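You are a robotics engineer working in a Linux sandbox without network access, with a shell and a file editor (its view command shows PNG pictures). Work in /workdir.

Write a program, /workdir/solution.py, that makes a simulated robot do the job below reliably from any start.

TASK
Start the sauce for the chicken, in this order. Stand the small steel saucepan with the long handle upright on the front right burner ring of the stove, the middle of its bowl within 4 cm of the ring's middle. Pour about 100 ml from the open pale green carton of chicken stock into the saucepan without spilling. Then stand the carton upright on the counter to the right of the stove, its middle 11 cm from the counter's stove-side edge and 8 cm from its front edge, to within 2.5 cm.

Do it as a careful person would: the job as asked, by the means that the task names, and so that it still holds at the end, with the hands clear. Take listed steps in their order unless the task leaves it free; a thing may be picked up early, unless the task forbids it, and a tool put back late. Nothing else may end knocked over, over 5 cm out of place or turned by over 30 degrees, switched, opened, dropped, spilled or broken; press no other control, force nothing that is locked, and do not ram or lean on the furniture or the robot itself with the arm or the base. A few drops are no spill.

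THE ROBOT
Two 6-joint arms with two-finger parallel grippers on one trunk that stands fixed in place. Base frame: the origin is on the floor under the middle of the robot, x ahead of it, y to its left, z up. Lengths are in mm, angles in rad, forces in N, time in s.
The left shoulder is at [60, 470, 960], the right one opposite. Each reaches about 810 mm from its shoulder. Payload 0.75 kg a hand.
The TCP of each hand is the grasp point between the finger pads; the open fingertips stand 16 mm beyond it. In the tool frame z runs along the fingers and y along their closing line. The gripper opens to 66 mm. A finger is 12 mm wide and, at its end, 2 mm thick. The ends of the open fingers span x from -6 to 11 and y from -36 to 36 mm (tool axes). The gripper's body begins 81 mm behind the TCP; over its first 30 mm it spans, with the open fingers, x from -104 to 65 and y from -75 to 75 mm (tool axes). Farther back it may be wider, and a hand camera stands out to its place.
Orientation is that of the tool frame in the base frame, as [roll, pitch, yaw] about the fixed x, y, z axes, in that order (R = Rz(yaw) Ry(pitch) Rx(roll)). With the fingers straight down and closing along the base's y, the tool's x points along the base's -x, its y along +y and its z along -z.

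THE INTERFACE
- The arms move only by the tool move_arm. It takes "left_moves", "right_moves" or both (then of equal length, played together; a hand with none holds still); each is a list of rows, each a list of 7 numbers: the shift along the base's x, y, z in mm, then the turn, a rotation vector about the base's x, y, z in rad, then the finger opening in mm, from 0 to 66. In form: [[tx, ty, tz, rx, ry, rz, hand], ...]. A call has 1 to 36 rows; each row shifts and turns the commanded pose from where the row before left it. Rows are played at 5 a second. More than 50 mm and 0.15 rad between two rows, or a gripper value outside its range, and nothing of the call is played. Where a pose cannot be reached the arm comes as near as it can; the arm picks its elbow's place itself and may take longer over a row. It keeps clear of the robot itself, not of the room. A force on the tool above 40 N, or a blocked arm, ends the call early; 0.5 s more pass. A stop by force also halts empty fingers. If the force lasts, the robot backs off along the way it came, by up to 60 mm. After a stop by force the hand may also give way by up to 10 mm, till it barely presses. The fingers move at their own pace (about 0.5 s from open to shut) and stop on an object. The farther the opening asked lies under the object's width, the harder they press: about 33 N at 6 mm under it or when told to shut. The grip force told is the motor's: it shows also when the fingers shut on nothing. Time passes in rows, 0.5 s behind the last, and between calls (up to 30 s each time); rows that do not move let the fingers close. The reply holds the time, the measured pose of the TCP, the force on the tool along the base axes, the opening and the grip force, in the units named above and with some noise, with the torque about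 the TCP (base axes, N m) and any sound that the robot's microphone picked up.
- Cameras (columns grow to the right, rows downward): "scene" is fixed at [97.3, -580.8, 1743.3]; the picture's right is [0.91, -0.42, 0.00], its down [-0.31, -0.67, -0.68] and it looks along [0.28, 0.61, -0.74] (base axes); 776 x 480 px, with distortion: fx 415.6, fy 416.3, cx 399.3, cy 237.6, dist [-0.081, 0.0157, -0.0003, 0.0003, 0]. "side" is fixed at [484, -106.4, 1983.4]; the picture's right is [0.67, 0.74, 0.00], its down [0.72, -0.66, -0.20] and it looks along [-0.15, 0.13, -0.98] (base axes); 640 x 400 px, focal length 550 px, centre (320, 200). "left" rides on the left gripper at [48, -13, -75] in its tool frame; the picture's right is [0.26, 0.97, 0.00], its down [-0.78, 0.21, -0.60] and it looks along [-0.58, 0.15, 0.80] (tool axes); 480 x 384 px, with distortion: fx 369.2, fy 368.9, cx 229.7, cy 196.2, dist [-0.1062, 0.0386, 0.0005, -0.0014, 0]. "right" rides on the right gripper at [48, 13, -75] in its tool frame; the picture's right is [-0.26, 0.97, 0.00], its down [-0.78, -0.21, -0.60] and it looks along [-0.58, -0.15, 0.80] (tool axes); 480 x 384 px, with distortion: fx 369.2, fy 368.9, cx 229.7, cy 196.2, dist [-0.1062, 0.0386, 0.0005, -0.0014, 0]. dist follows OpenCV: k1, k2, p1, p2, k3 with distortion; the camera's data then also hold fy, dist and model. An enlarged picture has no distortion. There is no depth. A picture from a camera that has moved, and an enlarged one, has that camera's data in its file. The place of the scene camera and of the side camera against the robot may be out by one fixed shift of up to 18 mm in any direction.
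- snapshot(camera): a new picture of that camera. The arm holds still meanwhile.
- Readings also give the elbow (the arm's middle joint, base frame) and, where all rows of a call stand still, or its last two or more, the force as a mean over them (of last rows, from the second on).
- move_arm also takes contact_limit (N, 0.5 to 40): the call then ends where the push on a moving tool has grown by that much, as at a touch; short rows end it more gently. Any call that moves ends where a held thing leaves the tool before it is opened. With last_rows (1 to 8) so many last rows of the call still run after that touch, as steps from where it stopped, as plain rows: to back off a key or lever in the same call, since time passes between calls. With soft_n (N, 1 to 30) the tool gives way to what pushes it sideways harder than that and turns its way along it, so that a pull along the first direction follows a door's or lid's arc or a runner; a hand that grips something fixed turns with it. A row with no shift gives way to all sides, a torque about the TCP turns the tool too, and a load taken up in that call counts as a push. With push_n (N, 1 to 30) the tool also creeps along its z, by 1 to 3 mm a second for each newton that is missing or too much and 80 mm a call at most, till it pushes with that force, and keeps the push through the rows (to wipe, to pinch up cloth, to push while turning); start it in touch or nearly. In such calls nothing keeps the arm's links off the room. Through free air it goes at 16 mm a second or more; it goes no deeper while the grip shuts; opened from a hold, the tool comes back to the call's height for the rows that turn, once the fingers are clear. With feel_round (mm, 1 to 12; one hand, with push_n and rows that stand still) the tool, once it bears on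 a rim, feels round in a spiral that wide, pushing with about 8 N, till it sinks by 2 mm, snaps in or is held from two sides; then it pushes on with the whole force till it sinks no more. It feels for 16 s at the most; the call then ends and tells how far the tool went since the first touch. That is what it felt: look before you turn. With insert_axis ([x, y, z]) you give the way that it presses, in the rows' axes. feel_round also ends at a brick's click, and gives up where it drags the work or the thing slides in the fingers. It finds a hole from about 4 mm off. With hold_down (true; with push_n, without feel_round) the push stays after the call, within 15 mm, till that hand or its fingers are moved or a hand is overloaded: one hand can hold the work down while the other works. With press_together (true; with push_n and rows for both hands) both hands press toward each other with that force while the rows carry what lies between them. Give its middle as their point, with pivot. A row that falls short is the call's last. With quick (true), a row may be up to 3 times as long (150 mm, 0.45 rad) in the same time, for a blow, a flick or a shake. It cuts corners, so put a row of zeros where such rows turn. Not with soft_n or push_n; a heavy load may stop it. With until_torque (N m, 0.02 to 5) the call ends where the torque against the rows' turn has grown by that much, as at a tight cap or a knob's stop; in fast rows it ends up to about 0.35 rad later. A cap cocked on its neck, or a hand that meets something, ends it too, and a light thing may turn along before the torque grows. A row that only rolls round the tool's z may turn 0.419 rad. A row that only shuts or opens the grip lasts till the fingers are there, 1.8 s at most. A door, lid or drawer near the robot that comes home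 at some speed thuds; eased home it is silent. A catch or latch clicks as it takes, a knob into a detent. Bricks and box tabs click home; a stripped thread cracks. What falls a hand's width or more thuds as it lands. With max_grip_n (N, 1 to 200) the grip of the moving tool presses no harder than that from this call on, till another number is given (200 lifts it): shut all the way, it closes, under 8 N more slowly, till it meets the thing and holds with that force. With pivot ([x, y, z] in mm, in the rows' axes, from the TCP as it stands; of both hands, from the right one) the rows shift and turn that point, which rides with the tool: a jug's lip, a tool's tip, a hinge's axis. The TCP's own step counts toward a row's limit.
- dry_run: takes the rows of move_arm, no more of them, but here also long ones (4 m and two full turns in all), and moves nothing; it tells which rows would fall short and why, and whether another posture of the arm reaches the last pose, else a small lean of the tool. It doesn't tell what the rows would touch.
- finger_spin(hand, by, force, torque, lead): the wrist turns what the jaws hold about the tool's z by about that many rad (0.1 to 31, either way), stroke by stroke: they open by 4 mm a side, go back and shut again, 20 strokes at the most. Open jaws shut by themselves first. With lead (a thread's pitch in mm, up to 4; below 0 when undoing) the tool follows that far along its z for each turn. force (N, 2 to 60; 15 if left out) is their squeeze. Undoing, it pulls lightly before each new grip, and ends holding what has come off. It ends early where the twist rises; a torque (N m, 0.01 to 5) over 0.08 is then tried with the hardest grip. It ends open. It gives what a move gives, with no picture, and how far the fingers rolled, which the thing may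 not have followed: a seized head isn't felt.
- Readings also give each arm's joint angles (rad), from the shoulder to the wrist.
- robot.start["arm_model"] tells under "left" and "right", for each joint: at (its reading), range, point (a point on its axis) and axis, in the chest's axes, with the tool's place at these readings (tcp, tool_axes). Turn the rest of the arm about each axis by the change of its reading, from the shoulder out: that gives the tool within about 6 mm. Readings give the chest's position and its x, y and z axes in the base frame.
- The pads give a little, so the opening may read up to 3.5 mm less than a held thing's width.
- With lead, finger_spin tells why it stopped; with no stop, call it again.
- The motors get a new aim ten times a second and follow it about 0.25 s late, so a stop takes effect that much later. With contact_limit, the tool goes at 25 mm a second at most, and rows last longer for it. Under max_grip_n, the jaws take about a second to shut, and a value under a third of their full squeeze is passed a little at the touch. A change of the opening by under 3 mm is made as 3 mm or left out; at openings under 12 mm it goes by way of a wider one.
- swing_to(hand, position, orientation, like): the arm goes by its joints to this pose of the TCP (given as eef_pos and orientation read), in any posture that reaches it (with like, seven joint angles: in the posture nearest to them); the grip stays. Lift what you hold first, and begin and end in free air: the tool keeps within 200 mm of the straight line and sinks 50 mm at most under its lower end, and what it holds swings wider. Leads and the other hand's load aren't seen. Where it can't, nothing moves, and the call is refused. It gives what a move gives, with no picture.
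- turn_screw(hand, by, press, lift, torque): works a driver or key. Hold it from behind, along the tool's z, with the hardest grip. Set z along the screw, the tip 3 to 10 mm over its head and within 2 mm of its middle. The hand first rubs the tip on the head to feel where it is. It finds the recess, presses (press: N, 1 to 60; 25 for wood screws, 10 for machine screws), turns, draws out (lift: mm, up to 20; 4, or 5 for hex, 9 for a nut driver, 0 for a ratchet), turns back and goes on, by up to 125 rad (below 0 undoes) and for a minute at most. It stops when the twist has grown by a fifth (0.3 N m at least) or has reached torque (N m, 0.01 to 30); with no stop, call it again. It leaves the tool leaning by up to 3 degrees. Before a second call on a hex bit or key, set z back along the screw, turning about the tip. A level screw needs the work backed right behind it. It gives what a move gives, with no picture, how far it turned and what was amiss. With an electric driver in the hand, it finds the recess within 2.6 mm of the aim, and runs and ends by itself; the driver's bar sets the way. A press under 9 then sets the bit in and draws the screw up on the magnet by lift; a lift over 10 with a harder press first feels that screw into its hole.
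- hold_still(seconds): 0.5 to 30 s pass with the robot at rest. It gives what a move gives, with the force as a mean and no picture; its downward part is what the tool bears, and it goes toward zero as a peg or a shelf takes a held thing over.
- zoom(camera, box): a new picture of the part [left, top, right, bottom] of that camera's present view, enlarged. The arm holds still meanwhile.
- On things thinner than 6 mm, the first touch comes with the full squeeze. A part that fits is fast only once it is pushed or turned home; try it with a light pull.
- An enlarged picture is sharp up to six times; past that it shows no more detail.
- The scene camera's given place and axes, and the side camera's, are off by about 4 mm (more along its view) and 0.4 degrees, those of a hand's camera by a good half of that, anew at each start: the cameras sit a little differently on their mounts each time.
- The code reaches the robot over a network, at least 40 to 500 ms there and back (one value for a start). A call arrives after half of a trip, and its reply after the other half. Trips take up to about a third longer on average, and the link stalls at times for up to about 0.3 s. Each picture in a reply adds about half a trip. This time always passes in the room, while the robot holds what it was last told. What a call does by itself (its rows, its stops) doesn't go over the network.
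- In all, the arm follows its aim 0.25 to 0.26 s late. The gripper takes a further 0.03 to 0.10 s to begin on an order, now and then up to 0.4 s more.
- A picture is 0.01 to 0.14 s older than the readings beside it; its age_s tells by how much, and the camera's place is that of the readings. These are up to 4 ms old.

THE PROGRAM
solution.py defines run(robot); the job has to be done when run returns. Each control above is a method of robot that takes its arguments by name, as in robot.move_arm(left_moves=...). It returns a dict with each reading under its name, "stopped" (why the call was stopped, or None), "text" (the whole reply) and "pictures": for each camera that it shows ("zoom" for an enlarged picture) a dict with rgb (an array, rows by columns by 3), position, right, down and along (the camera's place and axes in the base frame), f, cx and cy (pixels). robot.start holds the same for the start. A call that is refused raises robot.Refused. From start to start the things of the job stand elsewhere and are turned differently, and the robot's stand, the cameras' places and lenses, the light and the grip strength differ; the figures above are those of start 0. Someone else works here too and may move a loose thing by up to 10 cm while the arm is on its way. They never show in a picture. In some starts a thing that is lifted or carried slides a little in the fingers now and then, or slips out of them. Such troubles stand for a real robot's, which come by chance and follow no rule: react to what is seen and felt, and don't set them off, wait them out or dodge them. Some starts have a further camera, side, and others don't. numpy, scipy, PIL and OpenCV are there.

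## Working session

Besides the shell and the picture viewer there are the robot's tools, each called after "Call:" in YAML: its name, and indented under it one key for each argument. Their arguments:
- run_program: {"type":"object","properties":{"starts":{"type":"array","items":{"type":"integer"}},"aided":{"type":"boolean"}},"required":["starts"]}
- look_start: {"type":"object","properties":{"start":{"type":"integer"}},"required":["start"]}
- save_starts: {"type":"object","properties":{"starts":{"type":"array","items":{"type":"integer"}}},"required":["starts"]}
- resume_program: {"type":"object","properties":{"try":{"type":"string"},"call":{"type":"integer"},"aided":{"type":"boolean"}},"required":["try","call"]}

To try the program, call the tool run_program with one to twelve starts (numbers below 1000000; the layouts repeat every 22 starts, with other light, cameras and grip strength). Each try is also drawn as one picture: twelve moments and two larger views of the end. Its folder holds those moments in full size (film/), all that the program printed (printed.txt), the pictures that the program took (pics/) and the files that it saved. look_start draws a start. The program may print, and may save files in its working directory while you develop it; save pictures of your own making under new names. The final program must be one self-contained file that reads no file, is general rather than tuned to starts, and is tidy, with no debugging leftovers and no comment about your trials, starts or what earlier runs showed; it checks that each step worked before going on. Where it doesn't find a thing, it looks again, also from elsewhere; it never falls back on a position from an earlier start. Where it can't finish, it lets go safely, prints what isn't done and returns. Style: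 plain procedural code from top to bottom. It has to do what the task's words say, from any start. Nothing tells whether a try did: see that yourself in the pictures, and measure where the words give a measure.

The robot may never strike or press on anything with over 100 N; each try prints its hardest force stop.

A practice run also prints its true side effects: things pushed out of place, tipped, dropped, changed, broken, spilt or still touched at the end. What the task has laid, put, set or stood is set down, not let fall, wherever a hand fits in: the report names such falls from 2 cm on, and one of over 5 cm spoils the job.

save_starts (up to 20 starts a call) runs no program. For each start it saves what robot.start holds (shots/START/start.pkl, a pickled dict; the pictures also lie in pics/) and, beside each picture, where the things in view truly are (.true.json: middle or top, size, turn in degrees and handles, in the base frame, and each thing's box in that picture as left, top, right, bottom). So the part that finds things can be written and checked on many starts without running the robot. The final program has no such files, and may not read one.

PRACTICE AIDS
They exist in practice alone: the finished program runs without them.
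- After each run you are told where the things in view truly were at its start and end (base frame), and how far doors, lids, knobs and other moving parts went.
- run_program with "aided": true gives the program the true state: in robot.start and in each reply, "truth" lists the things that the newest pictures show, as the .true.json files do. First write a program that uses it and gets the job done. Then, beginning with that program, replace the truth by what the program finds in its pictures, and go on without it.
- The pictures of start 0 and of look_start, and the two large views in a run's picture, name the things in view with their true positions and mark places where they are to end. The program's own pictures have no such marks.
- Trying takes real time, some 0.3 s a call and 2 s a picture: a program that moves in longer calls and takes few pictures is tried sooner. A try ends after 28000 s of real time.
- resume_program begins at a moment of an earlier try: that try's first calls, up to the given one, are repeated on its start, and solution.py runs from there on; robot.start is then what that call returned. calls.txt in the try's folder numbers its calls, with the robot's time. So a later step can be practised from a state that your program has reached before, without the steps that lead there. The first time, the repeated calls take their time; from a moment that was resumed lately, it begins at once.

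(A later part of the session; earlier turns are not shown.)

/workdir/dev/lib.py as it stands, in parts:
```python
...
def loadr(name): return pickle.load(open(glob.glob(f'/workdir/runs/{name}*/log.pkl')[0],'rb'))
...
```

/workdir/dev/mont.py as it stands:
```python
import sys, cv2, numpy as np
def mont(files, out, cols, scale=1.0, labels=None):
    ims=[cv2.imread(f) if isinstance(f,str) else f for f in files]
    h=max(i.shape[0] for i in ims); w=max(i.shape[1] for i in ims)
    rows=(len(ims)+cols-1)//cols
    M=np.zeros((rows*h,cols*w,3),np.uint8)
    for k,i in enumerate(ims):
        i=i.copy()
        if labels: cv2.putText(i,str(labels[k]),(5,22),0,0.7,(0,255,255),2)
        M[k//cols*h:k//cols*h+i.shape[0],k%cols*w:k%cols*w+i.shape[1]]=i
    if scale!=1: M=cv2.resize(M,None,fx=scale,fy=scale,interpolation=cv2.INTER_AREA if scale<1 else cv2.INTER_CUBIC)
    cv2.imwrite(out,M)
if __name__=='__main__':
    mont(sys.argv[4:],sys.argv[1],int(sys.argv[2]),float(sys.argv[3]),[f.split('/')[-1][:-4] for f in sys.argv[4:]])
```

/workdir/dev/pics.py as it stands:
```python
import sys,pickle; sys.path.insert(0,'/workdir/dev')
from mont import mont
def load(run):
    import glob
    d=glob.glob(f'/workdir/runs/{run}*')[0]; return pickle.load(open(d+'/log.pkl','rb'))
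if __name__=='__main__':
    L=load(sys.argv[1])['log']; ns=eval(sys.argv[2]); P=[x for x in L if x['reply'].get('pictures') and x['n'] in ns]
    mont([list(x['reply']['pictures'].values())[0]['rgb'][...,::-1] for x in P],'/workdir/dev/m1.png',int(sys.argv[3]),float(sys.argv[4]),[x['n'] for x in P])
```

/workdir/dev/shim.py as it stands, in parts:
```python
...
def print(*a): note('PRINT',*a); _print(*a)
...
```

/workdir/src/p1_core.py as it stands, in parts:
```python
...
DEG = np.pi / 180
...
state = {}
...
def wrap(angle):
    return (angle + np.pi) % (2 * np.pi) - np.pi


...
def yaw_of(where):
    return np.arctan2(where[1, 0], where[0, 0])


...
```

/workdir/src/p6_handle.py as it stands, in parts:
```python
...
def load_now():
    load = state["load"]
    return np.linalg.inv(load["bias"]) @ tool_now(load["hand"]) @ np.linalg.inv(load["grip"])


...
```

View /workdir/dev/m1.png

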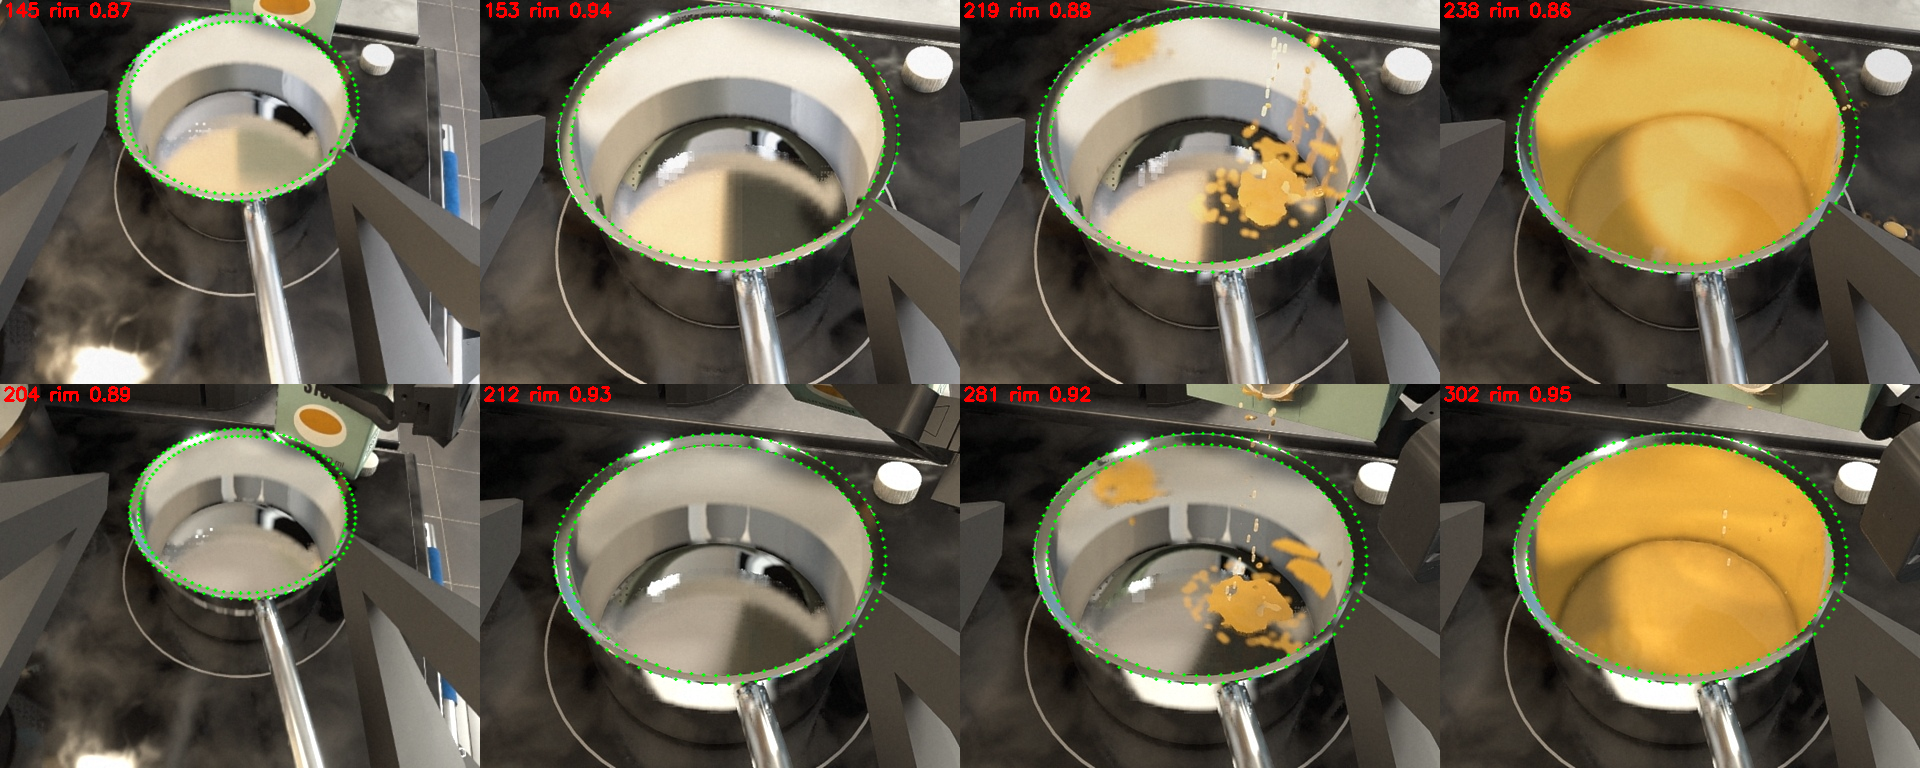

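```bash
cd /workdir && grep -h -e 'down from' -e TAKE -e held runs/017*/notes.txt | cut -c1-120 | head -90; python3 - <<'E'
import json,glob
for f in sorted(glob.glob('/workdir/shots/0/pics/*.true.json'))[:4]:
    d=json.load(open(f)); print(f)
    for t in (d if isinstance(d,list) else d.get('things',d)): print('  ',{k:v for k,v in t.items() if k!='box'})
E
```

```text
21 TAKE pan left cost 1.5 [ 0.5  0.2 -0.8] [125.    0.  177.6] [ 0.5  0.2 -0.8] to yaw -170
41 TAKE pan left cost 1.5 [ 0.5  0.2 -0.8] [125.    0.  177.6] [ 0.5  0.2 -0.8] to yaw -170
56   held [125.5  -0.7  75. ] 10.9 bias [-1.1 -3.2]
71   down from [-0.5 -0.2 26.8] to [-2.7 -8.1  0.6] tilt 0.7
80 TAKE carton right cost 4.0 [ 0.4  0.  -0.9] [-40.  30. 217.] [ 0.4  0.  -0.9] to yaw 15
93   held [  9.9  -0.3 135.2] 57.0 bias [-1.7 -3.7]
113   down from [-100.9 -262.3   26.1] to [-100.9 -261.6    3. ] tilt 1.4
125 TAKE carton right cost 2.4 [ 1.   0.  -0.3] [-40.  30. 217.] [ 0.4  0.  -0.9] to yaw 6
144   held [-13.4   0.   98.4] 57.0 bias [-1.  -3.8]
280   down from [ -79.3 -310.9   27.6] to [ -76.4 -310.6    0.2] tilt 1.9
19 TAKE pan right cost 2.0 [-0.8  0.3 -0.5] [125.    0.  177.6] [-0.8  0.3 -0.5] to yaw -170
36   held [126.1  -0.1  85.7] 14.8 bias [ 4.7 -7.1]
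38 STOP stopped in row 5 (right hand): the held thing left the tool; the commanded pose is now the measured one
48 TAKE pan right cost 1.5 [-0.8  0.1 -0.6] [125.    0.  177.6] [-0.8  0.1 -0.6] to yaw -170
66   held [126.    0.1  86.2] 14.8 bias [ 3.6 -7. ]
90   down from [ 0.6  0.3 27.2] to [4.  2.5 6.5] tilt 1.9
98 TAKE pan right cost 0.8 [-0.7  0.  -0.7] [125.    0.  177.6] [-0.7  0.  -0.7] to yaw -170
113   held [126.8  -0.3  87.2] 14.8 bias [-4.   7.1]
133   down from [-1.8  2.5 25.6] to [-3.7  1.9  2.9] tilt 0.9
143 TAKE carton right cost 4.5 [ 0.6  0.  -0.8] [-10.  30. 217.] [ 0.6  0.  -0.8] to yaw 0
153   held [  8.9   0.3 139.5] 56.9 bias [ 5.4 -1.5]
181   down from [-100.7 -262.    32.9] to [ -92.8 -262.5    5.3] tilt 2.6
192 TAKE carton right cost 1.8 [ 1.   0.  -0.3] [-40.  30. 217.] [ 0.6  0.  -0.8] to yaw 12
217   held [-13.1  -0.1 107.1] 56.9 bias [1.5 2.5]
369   down from [ -80.3 -309.8   26.6] to [ -80.6 -312.    -0.8] tilt 1.3
16 TAKE pan left cost 1.2 [ 0.5 -0.2 -0.8] [125.    0.  177.6] [ 0.5 -0.2 -0.8] to yaw 90
32   held [126.   -0.4  62.2] 9.9 bias [ 5.6 -3.5]
61   down from [ 0.5  0.7 26.1] to [7.6 5.4 1.4] tilt 1.3
70 TAKE carton right cost 3.8 [ 0.4  0.  -0.9] [-40.  30. 217.] [ 0.4  0.  -0.9] to yaw 15
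86   held [ 10.1   0.4 133.1] 56.5 bias [ 6.8 -2.3]
107   down from [-100.9 -263.7   27.2] to [-104.2 -266.4   10. ] tilt 1.3
118 TAKE carton right cost 1.8 [ 1.   0.  -0.3] [-40.  30. 217.] [ 0.6  0.  -0.8] to yaw 6
143   held [-12.9  -0.5 108.8] 56.5 bias [5.9 0.7]
289   down from [ -79.4 -310.    27.3] to [ -77.1 -310.7    1.7] tilt 1.8
20 TAKE pan left cost 0.1 [-0.7  0.  -0.7] [125.    0.  177.6] [-0.7  0.  -0.7] to yaw 110
36   held [124.1   0.3  66. ] 14.0 bias [-9.  4.]
58   down from [-8.  -9.5 26.3] to [-9.7 -9.1  0.9] tilt 1.0
67 TAKE carton right cost 9.6 [ 0.7  0.  -0.7] [-34.  30. 217.] [ 0.7  0.  -0.7] to yaw 15
82   held [ 14.4   1.1 146. ] 56.7 bias [ 1.4 -0.5]
108   down from [-101.4 -262.6   30.6] to [ -92.1 -258.1   -7.3] tilt 2.2
119 TAKE carton right cost 3.2 [ 1.   0.  -0.3] [-40. -30. 217.] [ 0.6  0.  -0.8] to yaw 24
135   held [-13.4  -1.2 100.6] 57.4 bias [-2.  0.]
278   down from [ -79.3 -310.4   27.5] to [ -78.7 -314.6   -0.5] tilt 1.4
22 TAKE pan right cost 0.5 [-0.7  0.  -0.7] [125.    0.  177.6] [-0.7  0.  -0.7] to yaw 130
35 TAKE pan right cost 0.6 [-0.7  0.  -0.7] [125.    0.  177.6] [-0.7  0.  -0.7] to yaw 150
49   held [125.5   1.4  78.7] 13.0 bias [ 1.5 -0.5]
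71   down from [-0.3  1.6 28.1] to [1.  1.3 1. ] tilt 0.9
86 TAKE carton right cost 2.1 [ 1.   0.  -0.3] [-40.  30. 217.] [ 0.6  0.  -0.8] to yaw -30
108   held [-10.9   0.2 100.2] 57.0 bias [ 0.5 -0.9]
253   down from [ -80.3 -310.8   28. ] to [ -71.4 -316.2    1.1] tilt 2.3
20 TAKE pan right cost 1.9 [-0.8  0.3 -0.5] [125.    0.  177.6] [-0.8  0.3 -0.5] to yaw -170
38 TAKE pan right cost 1.9 [-0.8  0.3 -0.5] [125.    0.  177.6] [-0.8  0.3 -0.5] to yaw -170
56   held [124.3   0.4  76.6] 14.5 bias [ 0.6 -1.1]
81   down from [-0.7  1.6 28.7] to [3.9 3.  6. ] tilt 1.9
97 TAKE carton right cost 4.1 [ 0.2  0.  -1. ] [-40.  30. 217.] [ 0.2  0.  -1. ] to yaw -0
117   held [  9.5   2.  137.8] 56.6 bias [ 1.2 -2.1]
139   down from [-102.8 -263.2   28. ] to [ -98.9 -262.     0.5] tilt 1.5
152 TAKE carton right cost 2.8 [ 1.   0.  -0.3] [-40.  30. 217.] [ 0.4  0.  -0.9] to yaw 0
169   held [-12.8   0.8 103.2] 56.8 bias [ 0.4 -2.1]
308   down from [ -79.7 -309.1   27.1] to [ -78.2 -311.9   -0.4] tilt 1.7
19 TAKE pan left cost 0.5 [-0.7 -0.2 -0.7] [125.    0.  177.6] [-0.7 -0.2 -0.7] to yaw 110
36 TAKE pan left cost 0.5 [-0.7 -0.2 -0.7] [125.    0.  177.6] [-0.7 -0.2 -0.7] to yaw 110
54 TAKE pan left cost 0.5 [-0.7 -0.2 -0.7] [125.    0.  177.6] [-0.7 -0.2 -0.7] to yaw 110
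70   held [125.    0.7  67.1] 11.7 bias [-1.   2.9]
77   down from [-4.2 73.3  7.2] to [-3.6 71.6  2. ] tilt 1.2
86 TAKE pan left cost 0.1 [-0.7  0.  -0.7] [125.    0.  177.6] [-0.7  0.  -0.7] to yaw 110
104   held [123.9  -0.7  65.8] 12.0 bias [-1.3  2.3]
117   down from [-1.5  0.6 20.6] to [-1.5  0.1  2.7] tilt 0.5
128 TAKE carton right cost 3.6 [ 0.2  0.  -1. ] [-40.  30. 217.] [ 0.2  0.  -1. ] to yaw -15
142   held [  9.7   0.9 134.4] 56.6 bias [ 1.7 -9.2]
166   down from [-101.6 -263.2   28. ] to [ -98.5 -262.     5.5] tilt 2.5
178 TAKE carton right cost 2.0 [ 1.   0.  -0.3] [-40. -30. 217.] [ 0.6  0.  -0.8] to yaw -18
198   held [-13.8  -0.8 103.4] 56.6 bias [ 4.6 -5.7]
341   down from [ -80.5 -309.8   27.5] to [ -79.4 -312.8   -2.8] tilt 1.9
353 TAKE carton right cost 0.7 [ 0.6  0.  -0.8] [-40.  30. 217.] [ 0.6  0.  -0.8] to yaw 0
369   held [  9.4   0.1 141.1] 56.5 bias [ 3.3 -5.9]
387   down from [ -81.5 -310.    25.7] to [ -78.5 -310.5   -3. ] tilt 1.7
18 TAKE pan left cost 0.1 [-0.7  0.  -0.7] [125.    0.  177.6] [-0.7  0.  -0.7] to yaw 110
31 TAKE pan left cost 0.1 [-0.7  0.  -0.7] [125.    0.  177.6] [-0.7  0.  -0.7] to yaw 110
43   held [125.2  -0.8  60.7] 7.6 bias [ 2.  -7.3]
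62   down from [ 1.2 -0.6 34.1] to [ 2.4 -1.7 -0.8] tilt 1.8
71 TAKE carton right cost 4.1 [ 0.4  0.  -0.9] [-40.  30. 217.] [ 0.4  0.  -0.9] to yaw 15
91   held [  8.8   1.6 140.5] 56.5 bias [-1.2  2.2]
108   down from [-100.2 -263.2   27.8] to [ -99.  -261.    26.8] tilt 2.0
119 TAKE carton right cost 1.8 [ 1.   0.  -0.3] [-40. -30. 217.] [ 0.6  0.  -0.8] to yaw 6
139   held [-13.4  -1.7  98.4] 56.7 bias [-3.1  3.6]
277   down from [ -80.3 -310.2   26.9] to [ -77.1 -309.5   16.3] tilt 1.9
/workdir/shots/0/pics/000_left.true.json
   {'name': 'small saucepan', 'centre': [491.0, 181.0, 962.0], 'size': [320.0, 154.0, 99.0], 'yaw': -87.0, 'tilt': 0, 'foot_top_z': [912.0, 1011.0], 'handles': [[497.0, 82.0, 997.0]]}
   {'name': 'front right burner', 'top': [510.0, 100.0, 912.0], 'size': [210.0, 210.0], 'yaw': -90.0}
   {'name': 'stock carton', 'centre': [462.0, -131.0, 1002.0], 'size': [90.0, 58.0, 177.0], 'yaw': -90.0, 'tilt': 0, 'foot_top_z': [914.0, 1091.0]}
   {'name': 'kitchen counter', 'centre': [706.0, -1200.0, 949.0], 'size': [2200.0, 708.0, 130.0], 'yaw': -90.0, 'tilt': 0, 'foot_top_z': [884.0, 1014.0]}
   {'name': 'chicken breast', 'centre': [346.0, -514.0, 935.0], 'corners': [[407.0, -554.0, 933.0], [367.0, -429.0, 929.0], [283.0, -453.0, 926.0], [334.0, -621.0, 929.0]], 'top_z': 954.0}
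   {'name': 'chicken breast', 'centre': [342.0, -383.0, 929.0], 'corners': [[433.0, -349.0, 932.0], [434.0, -325.0, 924.0], [258.0, -380.0, 928.0], [283.0, -440.0, 927.0]], 'top_z': 942.0}
   {'name': 'baking sheet', 'centre': [419.0, -524.0, 932.0], 'size': [420.0, 265.0, 25.0], 'yaw': -72.0, 'tilt': 2, 'foot_top_z': [914.0, 951.0]}
   {'name': 'chicken breast', 'centre': [455.0, -445.0, 935.0], 'corners': [[524.0, -500.0, 934.0], [473.0, -357.0, 928.0], [386.0, -408.0, 929.0], [419.0, -527.0, 932.0]], 'top_z': 954.0}
   {'name': 'grinder head', 'centre': [573.0, -427.0, 1051.0], 'handles': [[573.0, -427.0, 1050.0]], 'moves': 'turns', 'axis': [0.0, 0.0, 1.0], 'pivot': [573.0, -427.0, 913.0], 'now': 0.0, 'shut_open': [0.0, 360.0]}
   {'name': 'hot water knob', 'centre': [579.0, -348.0, 1173.0], 'handles': [[569.0, -348.0, 1173.0]], 'moves': 'turns', 'axis': [1.0, 0.0, 0.0], 'pivot': [590.0, -348.0, 1173.0], 'now': 0.0, 'shut_open': [0.0, 90.0]}
   {'name': 'chicken breast', 'centre': [406.0, -657.0, 938.0], 'corners': [[466.0, -698.0, 936.0], [428.0, -554.0, 932.0], [343.0, -628.0, 934.0], [371.0, -734.0, 941.0]], 'top_z': 956.0}
   {'name': 'chicken breast', 'centre': [501.0, -599.0, 936.0], 'corners': [[562.0, -641.0, 934.0], [530.0, -514.0, 934.0], [432.0, -544.0, 935.0], [481.0, -701.0, 931.0]], 'top_z': 953.0}
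   {'name': 'pepper grinder', 'centre': [573.0, -427.0, 975.0], 'size': [61.0, 61.0, 122.0], 'yaw': -38.0, 'tilt': 0, 'foot_top_z': [914.0, 1036.0]}
   {'name': 'steel milk jug', 'centre': [552.0, -266.0, 998.0], 'size': [95.0, 68.0, 82.0], 'yaw': -85.0, 'tilt': 0, 'foot_top_z': [957.0, 1039.0]}
   {'name': 'carton cap', 'centre': [400.0, -50.0, 918.0], 'size': [31.0, 31.0, 13.0], 'yaw': -90.0, 'tilt': 0, 'foot_top_z': [912.0, 925.0]}
   {'name': 'drip grid', 'centre': [567.0, -249.0, 955.0], 'size': [224.0, 130.0, 3.0], 'yaw': -90.0, 'tilt': 0, 'foot_top_z': [954.0, 957.0]}
/workdir/shots/0/pics/000_right.true.json
   {'name': 'small saucepan', 'centre': [491.0, 181.0, 962.0], 'size': [320.0, 154.0, 99.0], 'yaw': -87.0, 'tilt': 0, 'foot_top_z': [912.0, 1011.0], 'handles': [[497.0, 82.0, 997.0]]}
   {'name': 'front right burner', 'top': [510.0, 100.0, 912.0], 'size': [210.0, 210.0], 'yaw': -90.0}
   {'name': 'stock carton', 'centre': [462.0, -131.0, 1002.0], 'size': [90.0, 58.0, 177.0], 'yaw': -90.0, 'tilt': 0, 'foot_top_z': [914.0, 1091.0]}
   {'name': 'kitchen counter', 'centre': [706.0, -1200.0, 949.0], 'size': [2200.0, 708.0, 130.0], 'yaw': -90.0, 'tilt': 0, 'foot_top_z': [884.0, 1014.0]}
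   {'name': 'chicken breast', 'centre': [346.0, -514.0, 935.0], 'corners': [[407.0, -554.0, 933.0], [367.0, -429.0, 929.0], [283.0, -453.0, 926.0], [334.0, -621.0, 929.0]], 'top_z': 954.0}
   {'name': 'chicken breast', 'centre': [342.0, -383.0, 929.0], 'corners': [[433.0, -349.0, 932.0], [434.0, -325.0, 924.0], [258.0, -380.0, 928.0], [283.0, -440.0, 927.0]], 'top_z': 942.0}
   {'name': 'baking sheet', 'centre': [419.0, -524.0, 932.0], 'size': [420.0, 265.0, 25.0], 'yaw': -72.0, 'tilt': 2, 'foot_top_z': [914.0, 951.0]}
   {'name': 'chicken breast', 'centre': [455.0, -445.0, 935.0], 'corners': [[524.0, -500.0, 934.0], [473.0, -357.0, 928.0], [386.0, -408.0, 929.0], [419.0, -527.0, 932.0]], 'top_z': 954.0}
   {'name': 'grinder head', 'centre': [573.0, -427.0, 1051.0], 'handles': [[573.0, -427.0, 1050.0]], 'moves': 'turns', 'axis': [0.0, 0.0, 1.0], 'pivot': [573.0, -427.0, 913.0], 'now': 0.0, 'shut_open': [0.0, 360.0]}
   {'name': 'hot water knob', 'centre': [579.0, -348.0, 1173.0], 'handles': [[569.0, -348.0, 1173.0]], 'moves': 'turns', 'axis': [1.0, 0.0, 0.0], 'pivot': [590.0, -348.0, 1173.0], 'now': 0.0, 'shut_open': [0.0, 90.0]}
   {'name': 'chicken breast', 'centre': [406.0, -657.0, 938.0], 'corners': [[466.0, -698.0, 936.0], [428.0, -554.0, 932.0], [343.0, -628.0, 934.0], [371.0, -734.0, 941.0]], 'top_z': 956.0}
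   {'name': 'chicken breast', 'centre': [501.0, -599.0, 936.0], 'corners': [[562.0, -641.0, 934.0], [530.0, -514.0, 934.0], [432.0, -544.0, 935.0], [481.0, -701.0, 931.0]], 'top_z': 953.0}
   {'name': 'pepper grinder', 'centre': [573.0, -427.0, 975.0], 'size': [61.0, 61.0, 122.0], 'yaw': -38.0, 'tilt': 0, 'foot_top_z': [914.0, 1036.0]}
   {'name': 'steel milk jug', 'centre': [552.0, -266.0, 998.0], 'size': [95.0, 68.0, 82.0], 'yaw': -85.0, 'tilt': 0, 'foot_top_z': [957.0, 1039.0]}
   {'name': 'carton cap', 'centre': [400.0, -50.0, 918.0], 'size': [31.0, 31.0, 13.0], 'yaw': -90.0, 'tilt': 0, 'foot_top_z': [912.0, 925.0]}
   {'name': 'drip grid', 'centre': [567.0, -249.0, 955.0], 'size': [224.0, 130.0, 3.0], 'yaw': -90.0, 'tilt': 0, 'foot_top_z': [954.0, 957.0]}
/workdir/shots/0/pics/000_scene.true.json
   {'name': 'small saucepan', 'centre': [491.0, 181.0, 962.0], 'size': [320.0, 154.0, 99.0], 'yaw': -87.0, 'tilt': 0, 'foot_top_z': [912.0, 1011.0], 'handles': [[497.0, 82.0, 997.0]]}
   {'name': 'front right burner', 'top': [510.0, 100.0, 912.0], 'size': [210.0, 210.0], 'yaw': -90.0}
   {'name': 'stock carton', 'centre': [462.0, -131.0, 1002.0], 'size': [90.0, 58.0, 177.0], 'yaw': -90.0, 'tilt': 0, 'foot_top_z': [914.0, 1091.0]}
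   {'name': 'kitchen counter', 'centre': [706.0, -1200.0, 949.0], 'size': [2200.0, 708.0, 130.0], 'yaw': -90.0, 'tilt': 0, 'foot_top_z': [884.0, 1014.0]}
   {'name': 'chicken breast', 'centre': [346.0, -514.0, 935.0], 'corners': [[407.0, -554.0, 933.0], [367.0, -429.0, 929.0], [283.0, -453.0, 926.0], [334.0, -621.0, 929.0]], 'top_z': 954.0}
   {'name': 'chicken breast', 'centre': [342.0, -383.0, 929.0], 'corners': [[433.0, -349.0, 932.0], [434.0, -325.0, 924.0], [258.0, -380.0, 928.0], [283.0, -440.0, 927.0]], 'top_z': 942.0}
   {'name': 'baking sheet', 'centre': [419.0, -524.0, 932.0], 'size': [420.0, 265.0, 25.0], 'yaw': -72.0, 'tilt': 2, 'foot_top_z': [914.0, 951.0]}
   {'name': 'chicken breast', 'centre': [455.0, -445.0, 935.0], 'corners': [[524.0, -500.0, 934.0], [473.0, -357.0, 928.0], [386.0, -408.0, 929.0], [419.0, -527.0, 932.0]], 'top_z': 954.0}
   {'name': 'grinder head', 'centre': [573.0, -427.0, 1051.0], 'handles': [[573.0, -427.0, 1050.0]], 'moves': 'turns', 'axis': [0.0, 0.0, 1.0], 'pivot': [573.0, -427.0, 913.0], 'now': 0.0, 'shut_open': [0.0, 360.0]}
   {'name': 'hot water knob', 'centre': [579.0, -348.0, 1173.0], 'handles': [[569.0, -348.0, 1173.0]], 'moves': 'turns', 'axis': [1.0, 0.0, 0.0], 'pivot': [590.0, -348.0, 1173.0], 'now': 0.0, 'shut_open': [0.0, 90.0]}
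   {'name': 'chicken breast', 'centre': [406.0, -657.0, 938.0], 'corners': [[466.0, -698.0, 936.0], [428.0, -554.0, 932.0], [343.0, -628.0, 934.0], [371.0, -734.0, 941.0]], 'top_z': 956.0}
   {'name': 'chicken breast', 'centre': [501.0, -599.0, 936.0], 'corners': [[562.0, -641.0, 934.0], [530.0, -514.0, 934.0], [432.0, -544.0, 935.0], [481.0, -701.0, 931.0]], 'top_z': 953.0}
   {'name': 'pepper grinder', 'centre': [573.0, -427.0, 975.0], 'size': [61.0, 61.0, 122.0], 'yaw': -38.0, 'tilt': 0, 'foot_top_z': [914.0, 1036.0]}
   {'name': 'steel milk jug', 'centre': [552.0, -266.0, 998.0], 'size': [95.0, 68.0, 82.0], 'yaw': -85.0, 'tilt': 0, 'foot_top_z': [957.0, 1039.0]}
   {'name': 'carton cap', 'centre': [400.0, -50.0, 918.0], 'size': [31.0, 31.0, 13.0], 'yaw': -90.0, 'tilt': 0, 'foot_top_z': [912.0, 925.0]}
   {'name': 'drip grid', 'centre': [567.0, -249.0, 955.0], 'size': [224.0, 130.0, 3.0], 'yaw': -90.0, 'tilt': 0, 'foot_top_z': [954.0, 957.0]}
/workdir/shots/0/pics/000_side.true.json
   {'name': 'small saucepan', 'centre': [491.0, 181.0, 962.0], 'size': [320.0, 154.0, 99.0], 'yaw': -87.0, 'tilt': 0, 'foot_top_z': [912.0, 1011.0], 'handles': [[497.0, 82.0, 997.0]]}
   {'name': 'front right burner', 'top': [510.0, 100.0, 912.0], 'size': [210.0, 210.0], 'yaw': -90.0}
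   {'name': 'stock carton', 'centre': [462.0, -131.0, 1002.0], 'size': [90.0, 58.0, 177.0], 'yaw': -90.0, 'tilt': 0, 'foot_top_z': [914.0, 1091.0]}
   {'name': 'kitchen counter', 'centre': [706.0, -1200.0, 949.0], 'size': [2200.0, 708.0, 130.0], 'yaw': -90.0, 'tilt': 0, 'foot_top_z': [884.0, 1014.0]}
   {'name': 'chicken breast', 'centre': [346.0, -514.0, 935.0], 'corners': [[407.0, -554.0, 933.0], [367.0, -429.0, 929.0], [283.0, -453.0, 926.0], [334.0, -621.0, 929.0]], 'top_z': 954.0}
   {'name': 'chicken breast', 'centre': [342.0, -383.0, 929.0], 'corners': [[433.0, -349.0, 932.0], [434.0, -325.0, 924.0], [258.0, -380.0, 928.0], [283.0, -440.0, 927.0]], 'top_z': 942.0}
   {'name': 'baking sheet', 'centre': [419.0, -524.0, 932.0], 'size': [420.0, 265.0, 25.0], 'yaw': -72.0, 'tilt': 2, 'foot_top_z': [914.0, 951.0]}
   {'name': 'chicken breast', 'centre': [455.0, -445.0, 935.0], 'corners': [[524.0, -500.0, 934.0], [473.0, -357.0, 928.0], [386.0, -408.0, 929.0], [419.0, -527.0, 932.0]], 'top_z': 954.0}
   {'name': 'grinder head', 'centre': [573.0, -427.0, 1051.0], 'handles': [[573.0, -427.0, 1050.0]], 'moves': 'turns', 'axis': [0.0, 0.0, 1.0], 'pivot': [573.0, -427.0, 913.0], 'now': 0.0, 'shut_open': [0.0, 360.0]}
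   {'name': 'hot water knob', 'centre': [579.0, -348.0, 1173.0], 'handles': [[569.0, -348.0, 1173.0]], 'moves': 'turns', 'axis': [1.0, 0.0, 0.0], 'pivot': [590.0, -348.0, 1173.0], 'now': 0.0, 'shut_open': [0.0, 90.0]}
   {'name': 'chicken breast', 'centre': [406.0, -657.0, 938.0], 'corners': [[466.0, -698.0, 936.0], [428.0, -554.0, 932.0], [343.0, -628.0, 934.0], [371.0, -734.0, 941.0]], 'top_z': 956.0}
   {'name': 'chicken breast', 'centre': [501.0, -599.0, 936.0], 'corners': [[562.0, -641.0, 934.0], [530.0, -514.0, 934.0], [432.0, -544.0, 935.0], [481.0, -701.0, 931.0]], 'top_z': 953.0}
   {'name': 'pepper grinder', 'centre': [573.0, -427.0, 975.0], 'size': [61.0, 61.0, 122.0], 'yaw': -38.0, 'tilt': 0, 'foot_top_z': [914.0, 1036.0]}
   {'name': 'steel milk jug', 'centre': [552.0, -266.0, 998.0], 'size': [95.0, 68.0, 82.0], 'yaw': -85.0, 'tilt': 0, 'foot_top_z': [957.0, 1039.0]}
   {'name': 'carton cap', 'centre': [400.0, -50.0, 918.0], 'size': [31.0, 31.0, 13.0], 'yaw': -90.0, 'tilt': 0, 'foot_top_z': [912.0, 925.0]}
   {'name': 'drip grid', 'centre': [567.0, -249.0, 955.0], 'size': [224.0, 130.0, 3.0], 'yaw': -90.0, 'tilt': 0, 'foot_top_z': [954.0, 957.0]}
```

View /workdir/runs/017_start64/film.png

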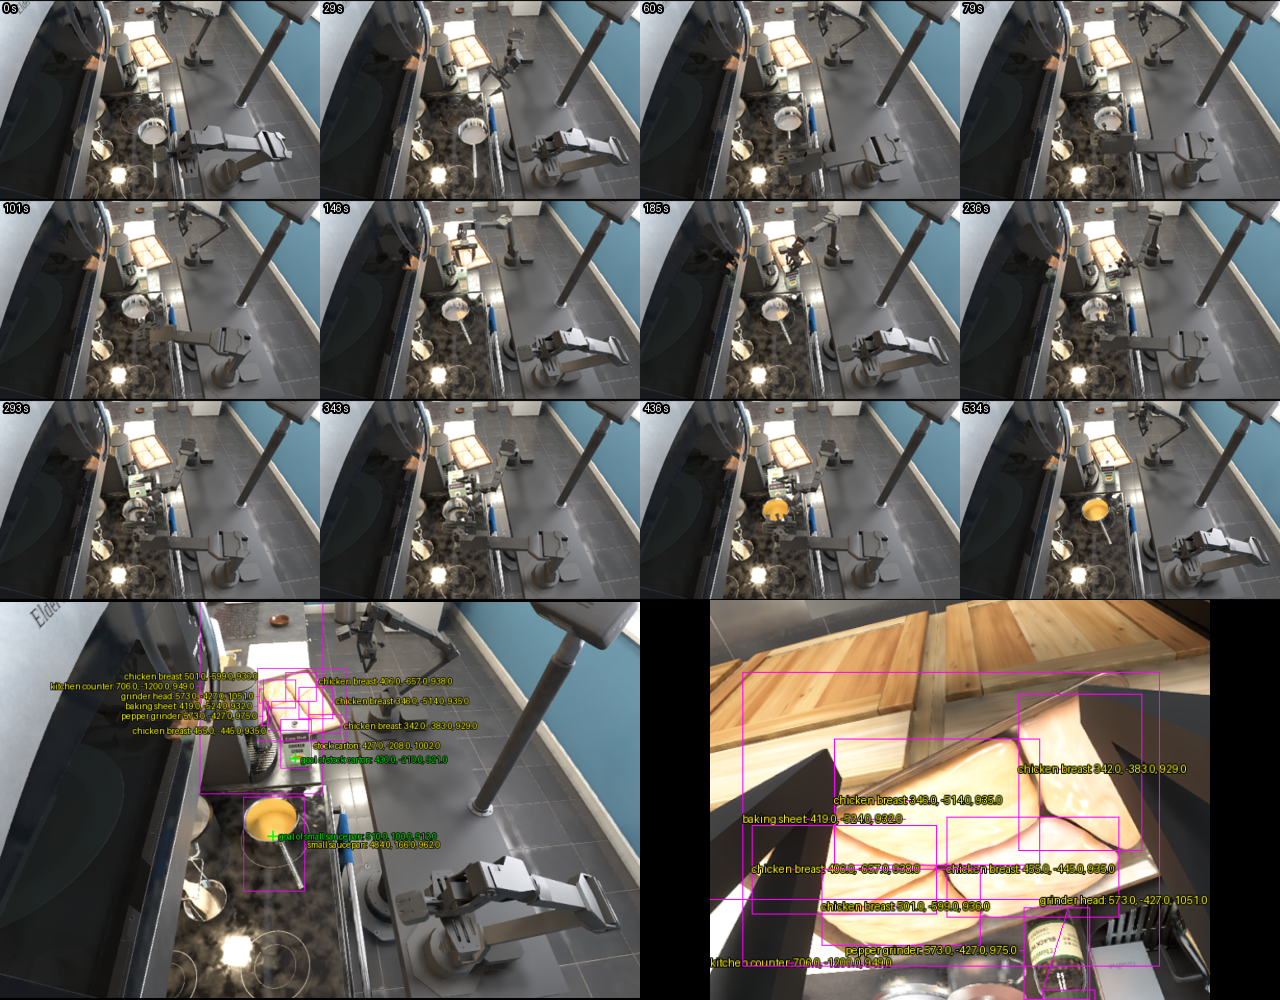

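```bash
cd /workdir && export OMP_NUM_THREADS=1 && cat > dev/t32.py <<'E'
exec(open('/workdir/dev/lib.py').read())
import json,os
caps=[]
for s in range(22):
    d=json.load(open(f'/workdir/shots/{s}/pics/000_scene.true.json')); d=d if isinstance(d,list) else d['things']
    t={x['name']:x for x in d}
    B=np.array(t['front right burner']['top'][:2])
    caps.append((s,(np.array(t['carton cap']['centre'][:2])-B).tolist() if 'carton cap' in t else None,(np.array(t['stock carton']['centre'][:2])-B).tolist() if 'stock carton' in t else None))
print(caps)
for name in sorted(os.listdir('/workdir/runs')):
    if not name.startswith(sys.argv[1]): continue
    R=loadr(name); L=R['log']
    for i,x in enumerate(L):
        if x['tag']=='set_grip' and list(x['kw'].values())[0][0][6]>60:
            ld=[y for y in L[:i] if y['st'].get('load')][-1]['st']['load']; h=ld['hand']
            state.update(reading=x['reading'],load=ld); P=load_now(); state['reading']=x['reply']; P2=load_now()
            T=[y for y in L[i:] if y.get('true') and y['kw']['camera']=='scene'][0]['true']; T0=T[ld['name']]
            dS=x['st']['stove'][:2,3]-T['stove'][:2,3]
            print(name,x['n'],ld['name'],h,'gz %.0f'%ld['grip'][2,3],'true-read',T0[:2,3]-P[:2,3]+dS,'dyaw %.0f'%(wrap(2*(yaw_of(T0)-yaw_of(P)))/2/DEG),'yaw %.0f'%(yaw_of(P)/DEG),'release',P2[:3,3]-P[:3,3],'bias',ld['bias'][:2,3],'dS',dS)
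E
python3 dev/t32.py 017
```

```text
[(0, [-110.0, -150.0], [-48.0, -231.0]), (1, None, [-48.0, -231.0]), (2, None, [-48.0, -231.0]), (3, [-110.0, -150.0], [-48.0, -231.0]), (4, [-110.0, -150.0], [-48.0, -231.0]), (5, [-110.0, -150.0], [-48.0, -231.0]), (6, None, [-48.0, -231.0]), (7, None, [-48.0, -231.0]), (8, [-110.0, -150.0], [-48.0, -231.0]), (9, None, [-48.0, -231.0]), (10, [-110.0, -150.0], [-48.0, -231.0]), (11, None, [-48.0, -231.0]), (12, [-110.0, -150.0], [-48.0, -231.0]), (13, [-110.0, -150.0], [-48.0, -231.0]), (14, [-110.0, -150.0], [-48.0, -231.0]), (15, [-110.0, -150.0], [-48.0, -231.0]), (16, [-110.0, -150.0], [-48.0, -231.0]), (17, None, [-48.0, -231.0]), (18, [-110.0, -150.0], [-48.0, -231.0]), (19, None, [-48.0, -231.0]), (20, [-110.0, -150.0], [-48.0, -231.0]), (21, [-110.0, -150.0], [-48.0, -231.0])]
017_start44 72 pan left gz 75 true-read [ 9.45 -2.  ] dyaw -5 yaw -171 release [-0.14  0.28 -0.65] bias [-1.11 -3.16] dS [ 0.39 -1.75]
017_start44 114 carton right gz 135 true-read [-9.15  3.57] dyaw 2 yaw 15 release [-0.1  0.1  0.1] bias [-1.74 -3.67] dS [ 0.39 -1.75]
017_start44 281 carton right gz 98 true-read [-3.65 -9.37] dyaw -1 yaw 1 release [-2.37 -0.89 -2.61] bias [-1.03 -3.79] dS [ 0.39 -1.75]
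017_start45 39 pan right gz 86 true-read [-6.19 12.76] dyaw 10 yaw -103 release [-0.3  0.2 -0.2] bias [ 4.69 -7.13] dS [-5.58  2.85]
017_start45 91 pan right gz 86 true-read [ 10.53 -29.74] dyaw -4 yaw -170 release [-1.04 -0.38 -1.69] bias [ 3.59 -7.02] dS [-5.58  2.85]
017_start45 134 pan right gz 87 true-read [ 2.86 -5.26] dyaw -3 yaw -169 release [1.3  0.63 3.47] bias [-3.98  7.14] dS [-5.58  2.85]
017_start45 182 carton right gz 140 true-read [ -3.16 -10.46] dyaw -3 yaw -0 release [-3.45 -0.03 -5.03] bias [ 5.4  -1.52] dS [-5.58  2.85]
017_start45 370 carton right gz 107 true-read [-2.36 -0.  ] dyaw -2 yaw 0 release [-0.97  0.41 -1.43] bias [1.45 2.53] dS [-5.58  2.85]
017_start50 62 pan left gz 62 true-read [ -7.21 -13.32] dyaw 2 yaw 91 release [-0.49  0.28 -1.77] bias [ 5.65 -3.5 ] dS [-6.34  4.47]
017_start50 108 carton right gz 133 true-read [-13.76  -4.64] dyaw -1 yaw 15 release [0.1 0.2 0.3] bias [ 6.79 -2.27] dS [-6.34  4.47]
017_start50 290 carton right gz 109 true-read [ -3.87 -18.33] dyaw -5 yaw 1 release [-1.33  0.35 -1.83] bias [5.86 0.73] dS [-6.34  4.47]
017_start52 59 pan left gz 66 true-read [5.9 2.4] dyaw 3 yaw 111 release [ 0.08 -0.92  1.37] bias [-9.03  4.01] dS [ 0.39 -3.13]
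017_start52 109 carton right gz 146 true-read [ 2.12 -0.93] dyaw -1 yaw 15 release [0.06 0.18 0.1 ] bias [ 1.45 -0.49] dS [ 0.39 -3.13]
017_start52 279 carton right gz 101 true-read [-5.28  6.63] dyaw -1 yaw -0 release [-1.8  -1.07 -1.98] bias [-1.96  0.02] dS [ 0.39 -3.13]
017_start54 72 pan right gz 79 true-read [10.16 -1.75] dyaw 3 yaw 149 release [-0.38 -0.06 -0.46] bias [ 1.46 -0.47] dS [-0.52 -2.14]
017_start54 254 carton right gz 100 true-read [-1.55 -0.85] dyaw 0 yaw -45 release [-1.99  2.3  -4.5 ] bias [ 0.46 -0.87] dS [-0.52 -2.14]
017_start58 82 pan right gz 77 true-read [  6.28 -12.28] dyaw -2 yaw -170 release [ 0.36 -0.01  0.55] bias [ 0.58 -1.13] dS [-2.73  2.1 ]
017_start58 140 carton right gz 138 true-read [-7.06 -1.97] dyaw -0 yaw 0 release [ 0.91  0.47 -0.02] bias [ 1.22 -2.13] dS [-2.73  2.1 ]
017_start58 309 carton right gz 103 true-read [-4.84 -4.13] dyaw -0 yaw 0 release [-0.51  0.22 -0.06] bias [ 0.38 -2.07] dS [-2.73  2.1 ]
017_start59 78 pan left gz 67 true-read [1.78 0.48] dyaw 2 yaw 97 release [ 0.55 -0.69  1.02] bias [-0.98  2.85] dS [-2.66  5.41]
017_start59 118 pan left gz 66 true-read [0.25 0.  ] dyaw 0 yaw 110 release [-0.29  1.02 -1.32] bias [-1.33  2.28] dS [-2.66  5.41]
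017_start59 167 carton right gz 134 true-read [-11.55  10.03] dyaw -3 yaw -15 release [-2.18 -0.1  -0.14] bias [ 1.72 -9.19] dS [-2.66  5.41]
017_start59 342 carton right gz 103 true-read [-15.62 -18.25] dyaw -5 yaw -15 release [-1.91  0.68 -2.11] bias [ 4.62 -5.67] dS [-2.66  5.41]
017_start59 388 carton right gz 141 true-read [-0.5  -3.54] dyaw -2 yaw 0 release [-2.06  0.13 -0.35] bias [ 3.28 -5.94] dS [-2.66  5.41]
017_start64 63 pan left gz 61 true-read [  0.34 -11.21] dyaw 0 yaw 110 release [ 2.12 -0.74  2.15] bias [ 2.02 -7.26] dS [-1.93 -1.63]
017_start64 109 carton right gz 140 true-read [-1.98 -2.97] dyaw 2 yaw 14 release [-8.6   0.62 -8.59] bias [-1.23  2.15] dS [-1.93 -1.63]
017_start64 278 carton right gz 98 true-read [-5.87  1.53] dyaw 0 yaw 1 release [-1.16  0.24 -2.15] bias [-3.06  3.63] dS [-1.93 -1.63]
```

```bash
cd /workdir && export OMP_NUM_THREADS=1 && tail -22 runs/017_start50/notes.txt | cut -c1-150; tail -12 runs/015_start9/notes.txt | cut -c1-150
```

```text
236    t398 tilt 92.77 cap 238 cov 0.93 lvl 5.4 0.28 rim 0.91 prev 0 lip [-23.7 -27.2 157.7]
238    t422 tilt 92.53 cap 242 cov 1.00 lvl 9.4 0.37 rim 0.94 prev 0 lip [-23.3 -27.  160.7]
241    t426 tilt 93.47 cap 223 cov 1.00 lvl 6.2 0.31 rim 0.94 prev 53 lip [-23.6 -27.4 160.4]
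244    t432 tilt 94.82 cap 195 cov 1.00 lvl 9.6 0.29 rim 0.93 prev 81 lip [-23.5 -28.7 160.3]
247    t436 tilt 95.20 cap 188 cov 1.00 lvl 11.2 0.30 rim 0.94 prev 89 lip [-22.9 -28.  165.8]
250    t451 tilt 96.12 cap 169 cov 1.00 lvl 13.6 0.28 rim 0.91 prev 108 lip [-23.9 -27.2 159.1]
267 AUDIT level 13.6 0.32 est 108 fill 276.3575018897194
289   down from [ -79.4 -310.    27.3] to [ -77.1 -310.7    1.7] tilt 1.8
299    fit_pan scene pan err [-8.  14.2  6.6] 0.1 [ 0.1  0.  -0. ] sh 0.83 mark 1.40
299 FOUND pan [-0.  -3.1] 93 true [ 0.4 -7.9]
301    fit_carton scene carton err [-7.4  4.4 -1.8] 0.4 [-0.  0.  0.] sh 0.58 mark 0.99
302    fit_carton scene carton err [-7.  30.  -1.4] 7.3 [-0. -0.  0.] sh 0.53 mark 0.64
303    fit_carton scene carton err [-9.2 68.  -0.5] 5.8 [-0.  0. -0.] sh 0.45 mark 0.54
304    fit_carton scene carton err [-10.3 118.2  -0.5] 4.2 [-0.  0. -0.] sh 0.45 mark 0.63
305    fit_carton scene carton err [-25.4 142.4  -0. ] 29.7 [ 0. -0.  0.] sh 0.31 mark 0.55
309    fit_carton right carton err [14.3 88.3  3.3] -87.4 [ 0.5 -0.3  0.1] sh 0.53 mark 0.66
310    fit_carton right carton err [ 0.6 14.5 14.2] 2.7 [-0.1  3.1  0.3] sh 0.91 mark 1.09
311    fit_carton right carton err [-6.5 76.4  4.3] -1.0 [ 1.8  4.2 -0.2] sh 0.46 mark 0.55
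312    fit_carton right carton err [ 2.4 17.2 13.7] -0.3 [1.3 2.6 0.2] sh 0.82 mark 0.99
313    fit_carton right carton err [ 91.2 -12.6 -10.8] 62.5 [ 1.7  0.3 -0.2] sh 0.56 mark 0.68
313 FOUND carton [ -74.1 -318.9] -1 true [ -81. -329.]
315 PRINT Done: about 108 ml are in the pan.
311    t601 tilt 90.59 cap 282 cov 1.00 lvl 5.4 0.32 rim 0.95 prev 52 lip [-12.1 -25.3 162.8]
314    t609 tilt 90.77 cap 278 cov 1.00 lvl 5.4 0.20 rim 0.94 prev 72 lip [-12.  -25.2 162.5]
317    t616 tilt 91.81 cap 257 cov 0.99 lvl 9.2 0.39 rim 0.96 prev 75 lip [-11.7 -25.  161.4]
344   down from [ -80.1 -310.    26.9] to [ -78.2 -310.     4.2] tilt 1.8
354    fit_pan scene pan err [-0.9  3.8  5.6] -0.6 [0.1 0.  0. ] sh 0.83 mark 1.64
354 FOUND pan [-2.7  4.2] 104 true [-1.3 -4.1]
356    fit_carton scene carton err [ 0.1 53.3 -0.8] -1.0 [-0. -0.  0.] sh 0.58 mark 0.97
357    fit_carton scene carton err [ 0.5 -4.9 -1.1] -0.2 [ 0. -0.  0.] sh 0.70 mark 1.17
358    fit_carton scene carton err [-4.3 71.1  1.2] 70.3 [ 0. -0.  0.] sh 0.48 mark 0.80
359    fit_carton scene carton err [  4.6 -44.7  -0.6] 6.3 [-0. -0.  0.] sh 0.40 mark 0.66
359 FOUND carton [ -81.  -309.4] 2 true [ -81. -309.]
359 PRINT Done: about 96 ml are in the pan.
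```

```bash
cd /workdir && for d in runs/017*; do echo $d; grep -e ' cov ' -e AUDIT $d/notes.txt | grep -v 'cov 0.00' | cut -c1-92 | sed 's/rim.*prev/prev/; s/lip.*//'; done
```

```text
runs/017_start44
227    t338 tilt 90.00 cap 294 cov 0.14 lvl 6.8 0.27 prev 0 
232    t365 tilt 91.12 cap 271 cov 0.70 lvl 6.8 0.34 prev 0 
234    t388 tilt 91.03 cap 273 cov 1.00 lvl 5.4 0.85 prev 0 
237    t392 tilt 92.17 cap 250 cov 0.99 lvl 5.8 0.36 prev 57 
240    t396 tilt 93.33 cap 226 cov 1.00 lvl 6.0 0.26 prev 81 
243    t410 tilt 94.91 cap 194 cov 1.00 lvl 12.0 0.38 prev 113 
259 AUDIT level 13.2 0.32 est 113 fill 306.9359192752044
runs/017_start45
313    t456 tilt 93.36 cap 225 cov 0.27 lvl 7.2 0.56 prev 0 
315    t479 tilt 93.22 cap 228 cov 0.09 lvl 7.4 0.61 prev 0 
318    t483 tilt 94.31 cap 206 cov 0.89 lvl 7.2 0.49 prev 3 
320    t507 tilt 94.53 cap 201 cov 1.00 lvl 6.0 0.76 prev 3 
323    t510 tilt 95.34 cap 185 cov 1.00 lvl 8.4 0.35 prev 51 
326    t515 tilt 96.45 cap 162 cov 0.99 lvl 9.0 0.21 prev 73 
329    t529 tilt 97.71 cap 137 cov 1.00 lvl 12.0 0.23 prev 99 
346 AUDIT level 12.2 0.29 est 99 fill 235.3792673630765
runs/017_start50
233    t392 tilt 90.61 cap 282 cov 0.01 lvl 8.0 0.58 prev 0 
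236    t398 tilt 92.77 cap 238 cov 0.93 lvl 5.4 0.28 prev 0 
238    t422 tilt 92.53 cap 242 cov 1.00 lvl 9.4 0.37 prev 0 
241    t426 tilt 93.47 cap 223 cov 1.00 lvl 6.2 0.31 prev 53 
244    t432 tilt 94.82 cap 195 cov 1.00 lvl 9.6 0.29 prev 81 
247    t436 tilt 95.20 cap 188 cov 1.00 lvl 11.2 0.30 prev 89 
250    t451 tilt 96.12 cap 169 cov 1.00 lvl 13.6 0.28 prev 108 
267 AUDIT level 13.6 0.32 est 108 fill 276.3575018897194
runs/017_start52
222    t337 tilt 89.74 cap 300 cov 0.05 lvl 6.4 0.12 prev 0 
224    t361 tilt 90.05 cap 293 cov 0.32 lvl 5.4 0.26 prev 0 
227    t365 tilt 90.66 cap 281 cov 0.76 lvl 5.4 0.32 prev 11 
229    t388 tilt 90.61 cap 282 cov 0.97 lvl 6.6 0.26 prev 11 
232    t392 tilt 91.86 cap 256 cov 0.99 lvl 6.6 0.31 prev 48 
235    t397 tilt 92.93 cap 234 cov 0.97 lvl 9.8 0.21 prev 70 
238    t401 tilt 94.45 cap 203 cov 0.98 lvl 11.0 0.25 prev 101 
254 AUDIT level 12.0 0.25 est 101 fill 303.86694952257994
runs/017_start54
201    t298 tilt 92.57 cap 242 cov 0.74 lvl 8.4 0.67 prev 0 
203    t321 tilt 92.46 cap 244 cov 1.00 lvl 8.0 0.68 prev 0 
206    t324 tilt 93.19 cap 229 cov 0.96 lvl 8.8 0.41 prev 49 
209    t328 tilt 94.78 cap 196 cov 0.98 lvl 9.2 0.29 prev 81 
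212    t342 tilt 95.14 cap 189 cov 1.00 lvl 11.2 0.56 prev 89 
215    t356 tilt 96.27 cap 166 cov 1.00 lvl 13.2 0.36 prev 112 
232 AUDIT level 13.2 0.45 est 112 fill 277.69493717761327
runs/017_start58
258    t404 tilt 92.36 cap 246 cov 0.65 lvl 7.0 0.40 prev 0 
260    t427 tilt 92.13 cap 251 cov 1.00 lvl 5.4 0.77 prev 0 
263    t432 tilt 93.23 cap 228 cov 0.98 lvl 6.8 0.26 prev 56 
266    t436 tilt 94.25 cap 207 cov 0.99 lvl 5.8 0.24 prev 77 
269    t451 tilt 95.15 cap 189 cov 1.00 lvl 10.6 0.46 prev 96 
286 AUDIT level 11.8 0.30 est 96 fill 284.5119960619289
runs/017_start59
281    t417 tilt 90.29 cap 288 cov 0.23 lvl 7.6 0.26 prev 0 
283    t440 tilt 89.91 cap 296 cov 0.21 lvl 7.6 0.37 prev 0 
286    t444 tilt 90.57 cap 282 cov 0.46 lvl 7.8 0.35 prev 7 
288    t466 tilt 90.48 cap 284 cov 0.75 lvl 7.6 0.38 prev 7 
291    t470 tilt 91.50 cap 263 cov 0.98 lvl 7.6 0.43 prev 25 
293    t494 tilt 91.67 cap 260 cov 1.00 lvl 8.4 0.35 prev 25 
296    t498 tilt 92.87 cap 235 cov 0.98 lvl 5.4 0.22 prev 74 
299    t502 tilt 93.74 cap 218 cov 0.99 lvl 10.4 0.15 prev 92 
302    t515 tilt 94.01 cap 212 cov 1.00 lvl 10.8 0.43 prev 98 
318 AUDIT level 12.0 0.27 est 98 fill 309.679673231269
runs/017_start64
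219    t361 tilt 88.81 cap 323 cov 0.22 lvl 7.2 0.53 prev 0 
221    t385 tilt 88.81 cap 323 cov 0.22 lvl 7.2 0.51 prev 0 
224    t389 tilt 89.28 cap 311 cov 0.62 lvl 7.2 0.51 prev 7 
226    t413 tilt 89.66 cap 302 cov 1.00 lvl 5.4 0.76 prev 7 
229    t417 tilt 90.95 cap 275 cov 0.99 lvl 7.2 0.31 prev 55 
232    t422 tilt 92.09 cap 251 cov 1.00 lvl 9.6 0.27 prev 79 
235    t436 tilt 92.88 cap 235 cov 1.00 lvl 11.6 0.21 prev 95 
238    t451 tilt 93.45 cap 224 cov 1.00 lvl 12.8 0.21 prev 106 
254 AUDIT level 13.0 0.25 est 106 fill 330.0364696256922
```

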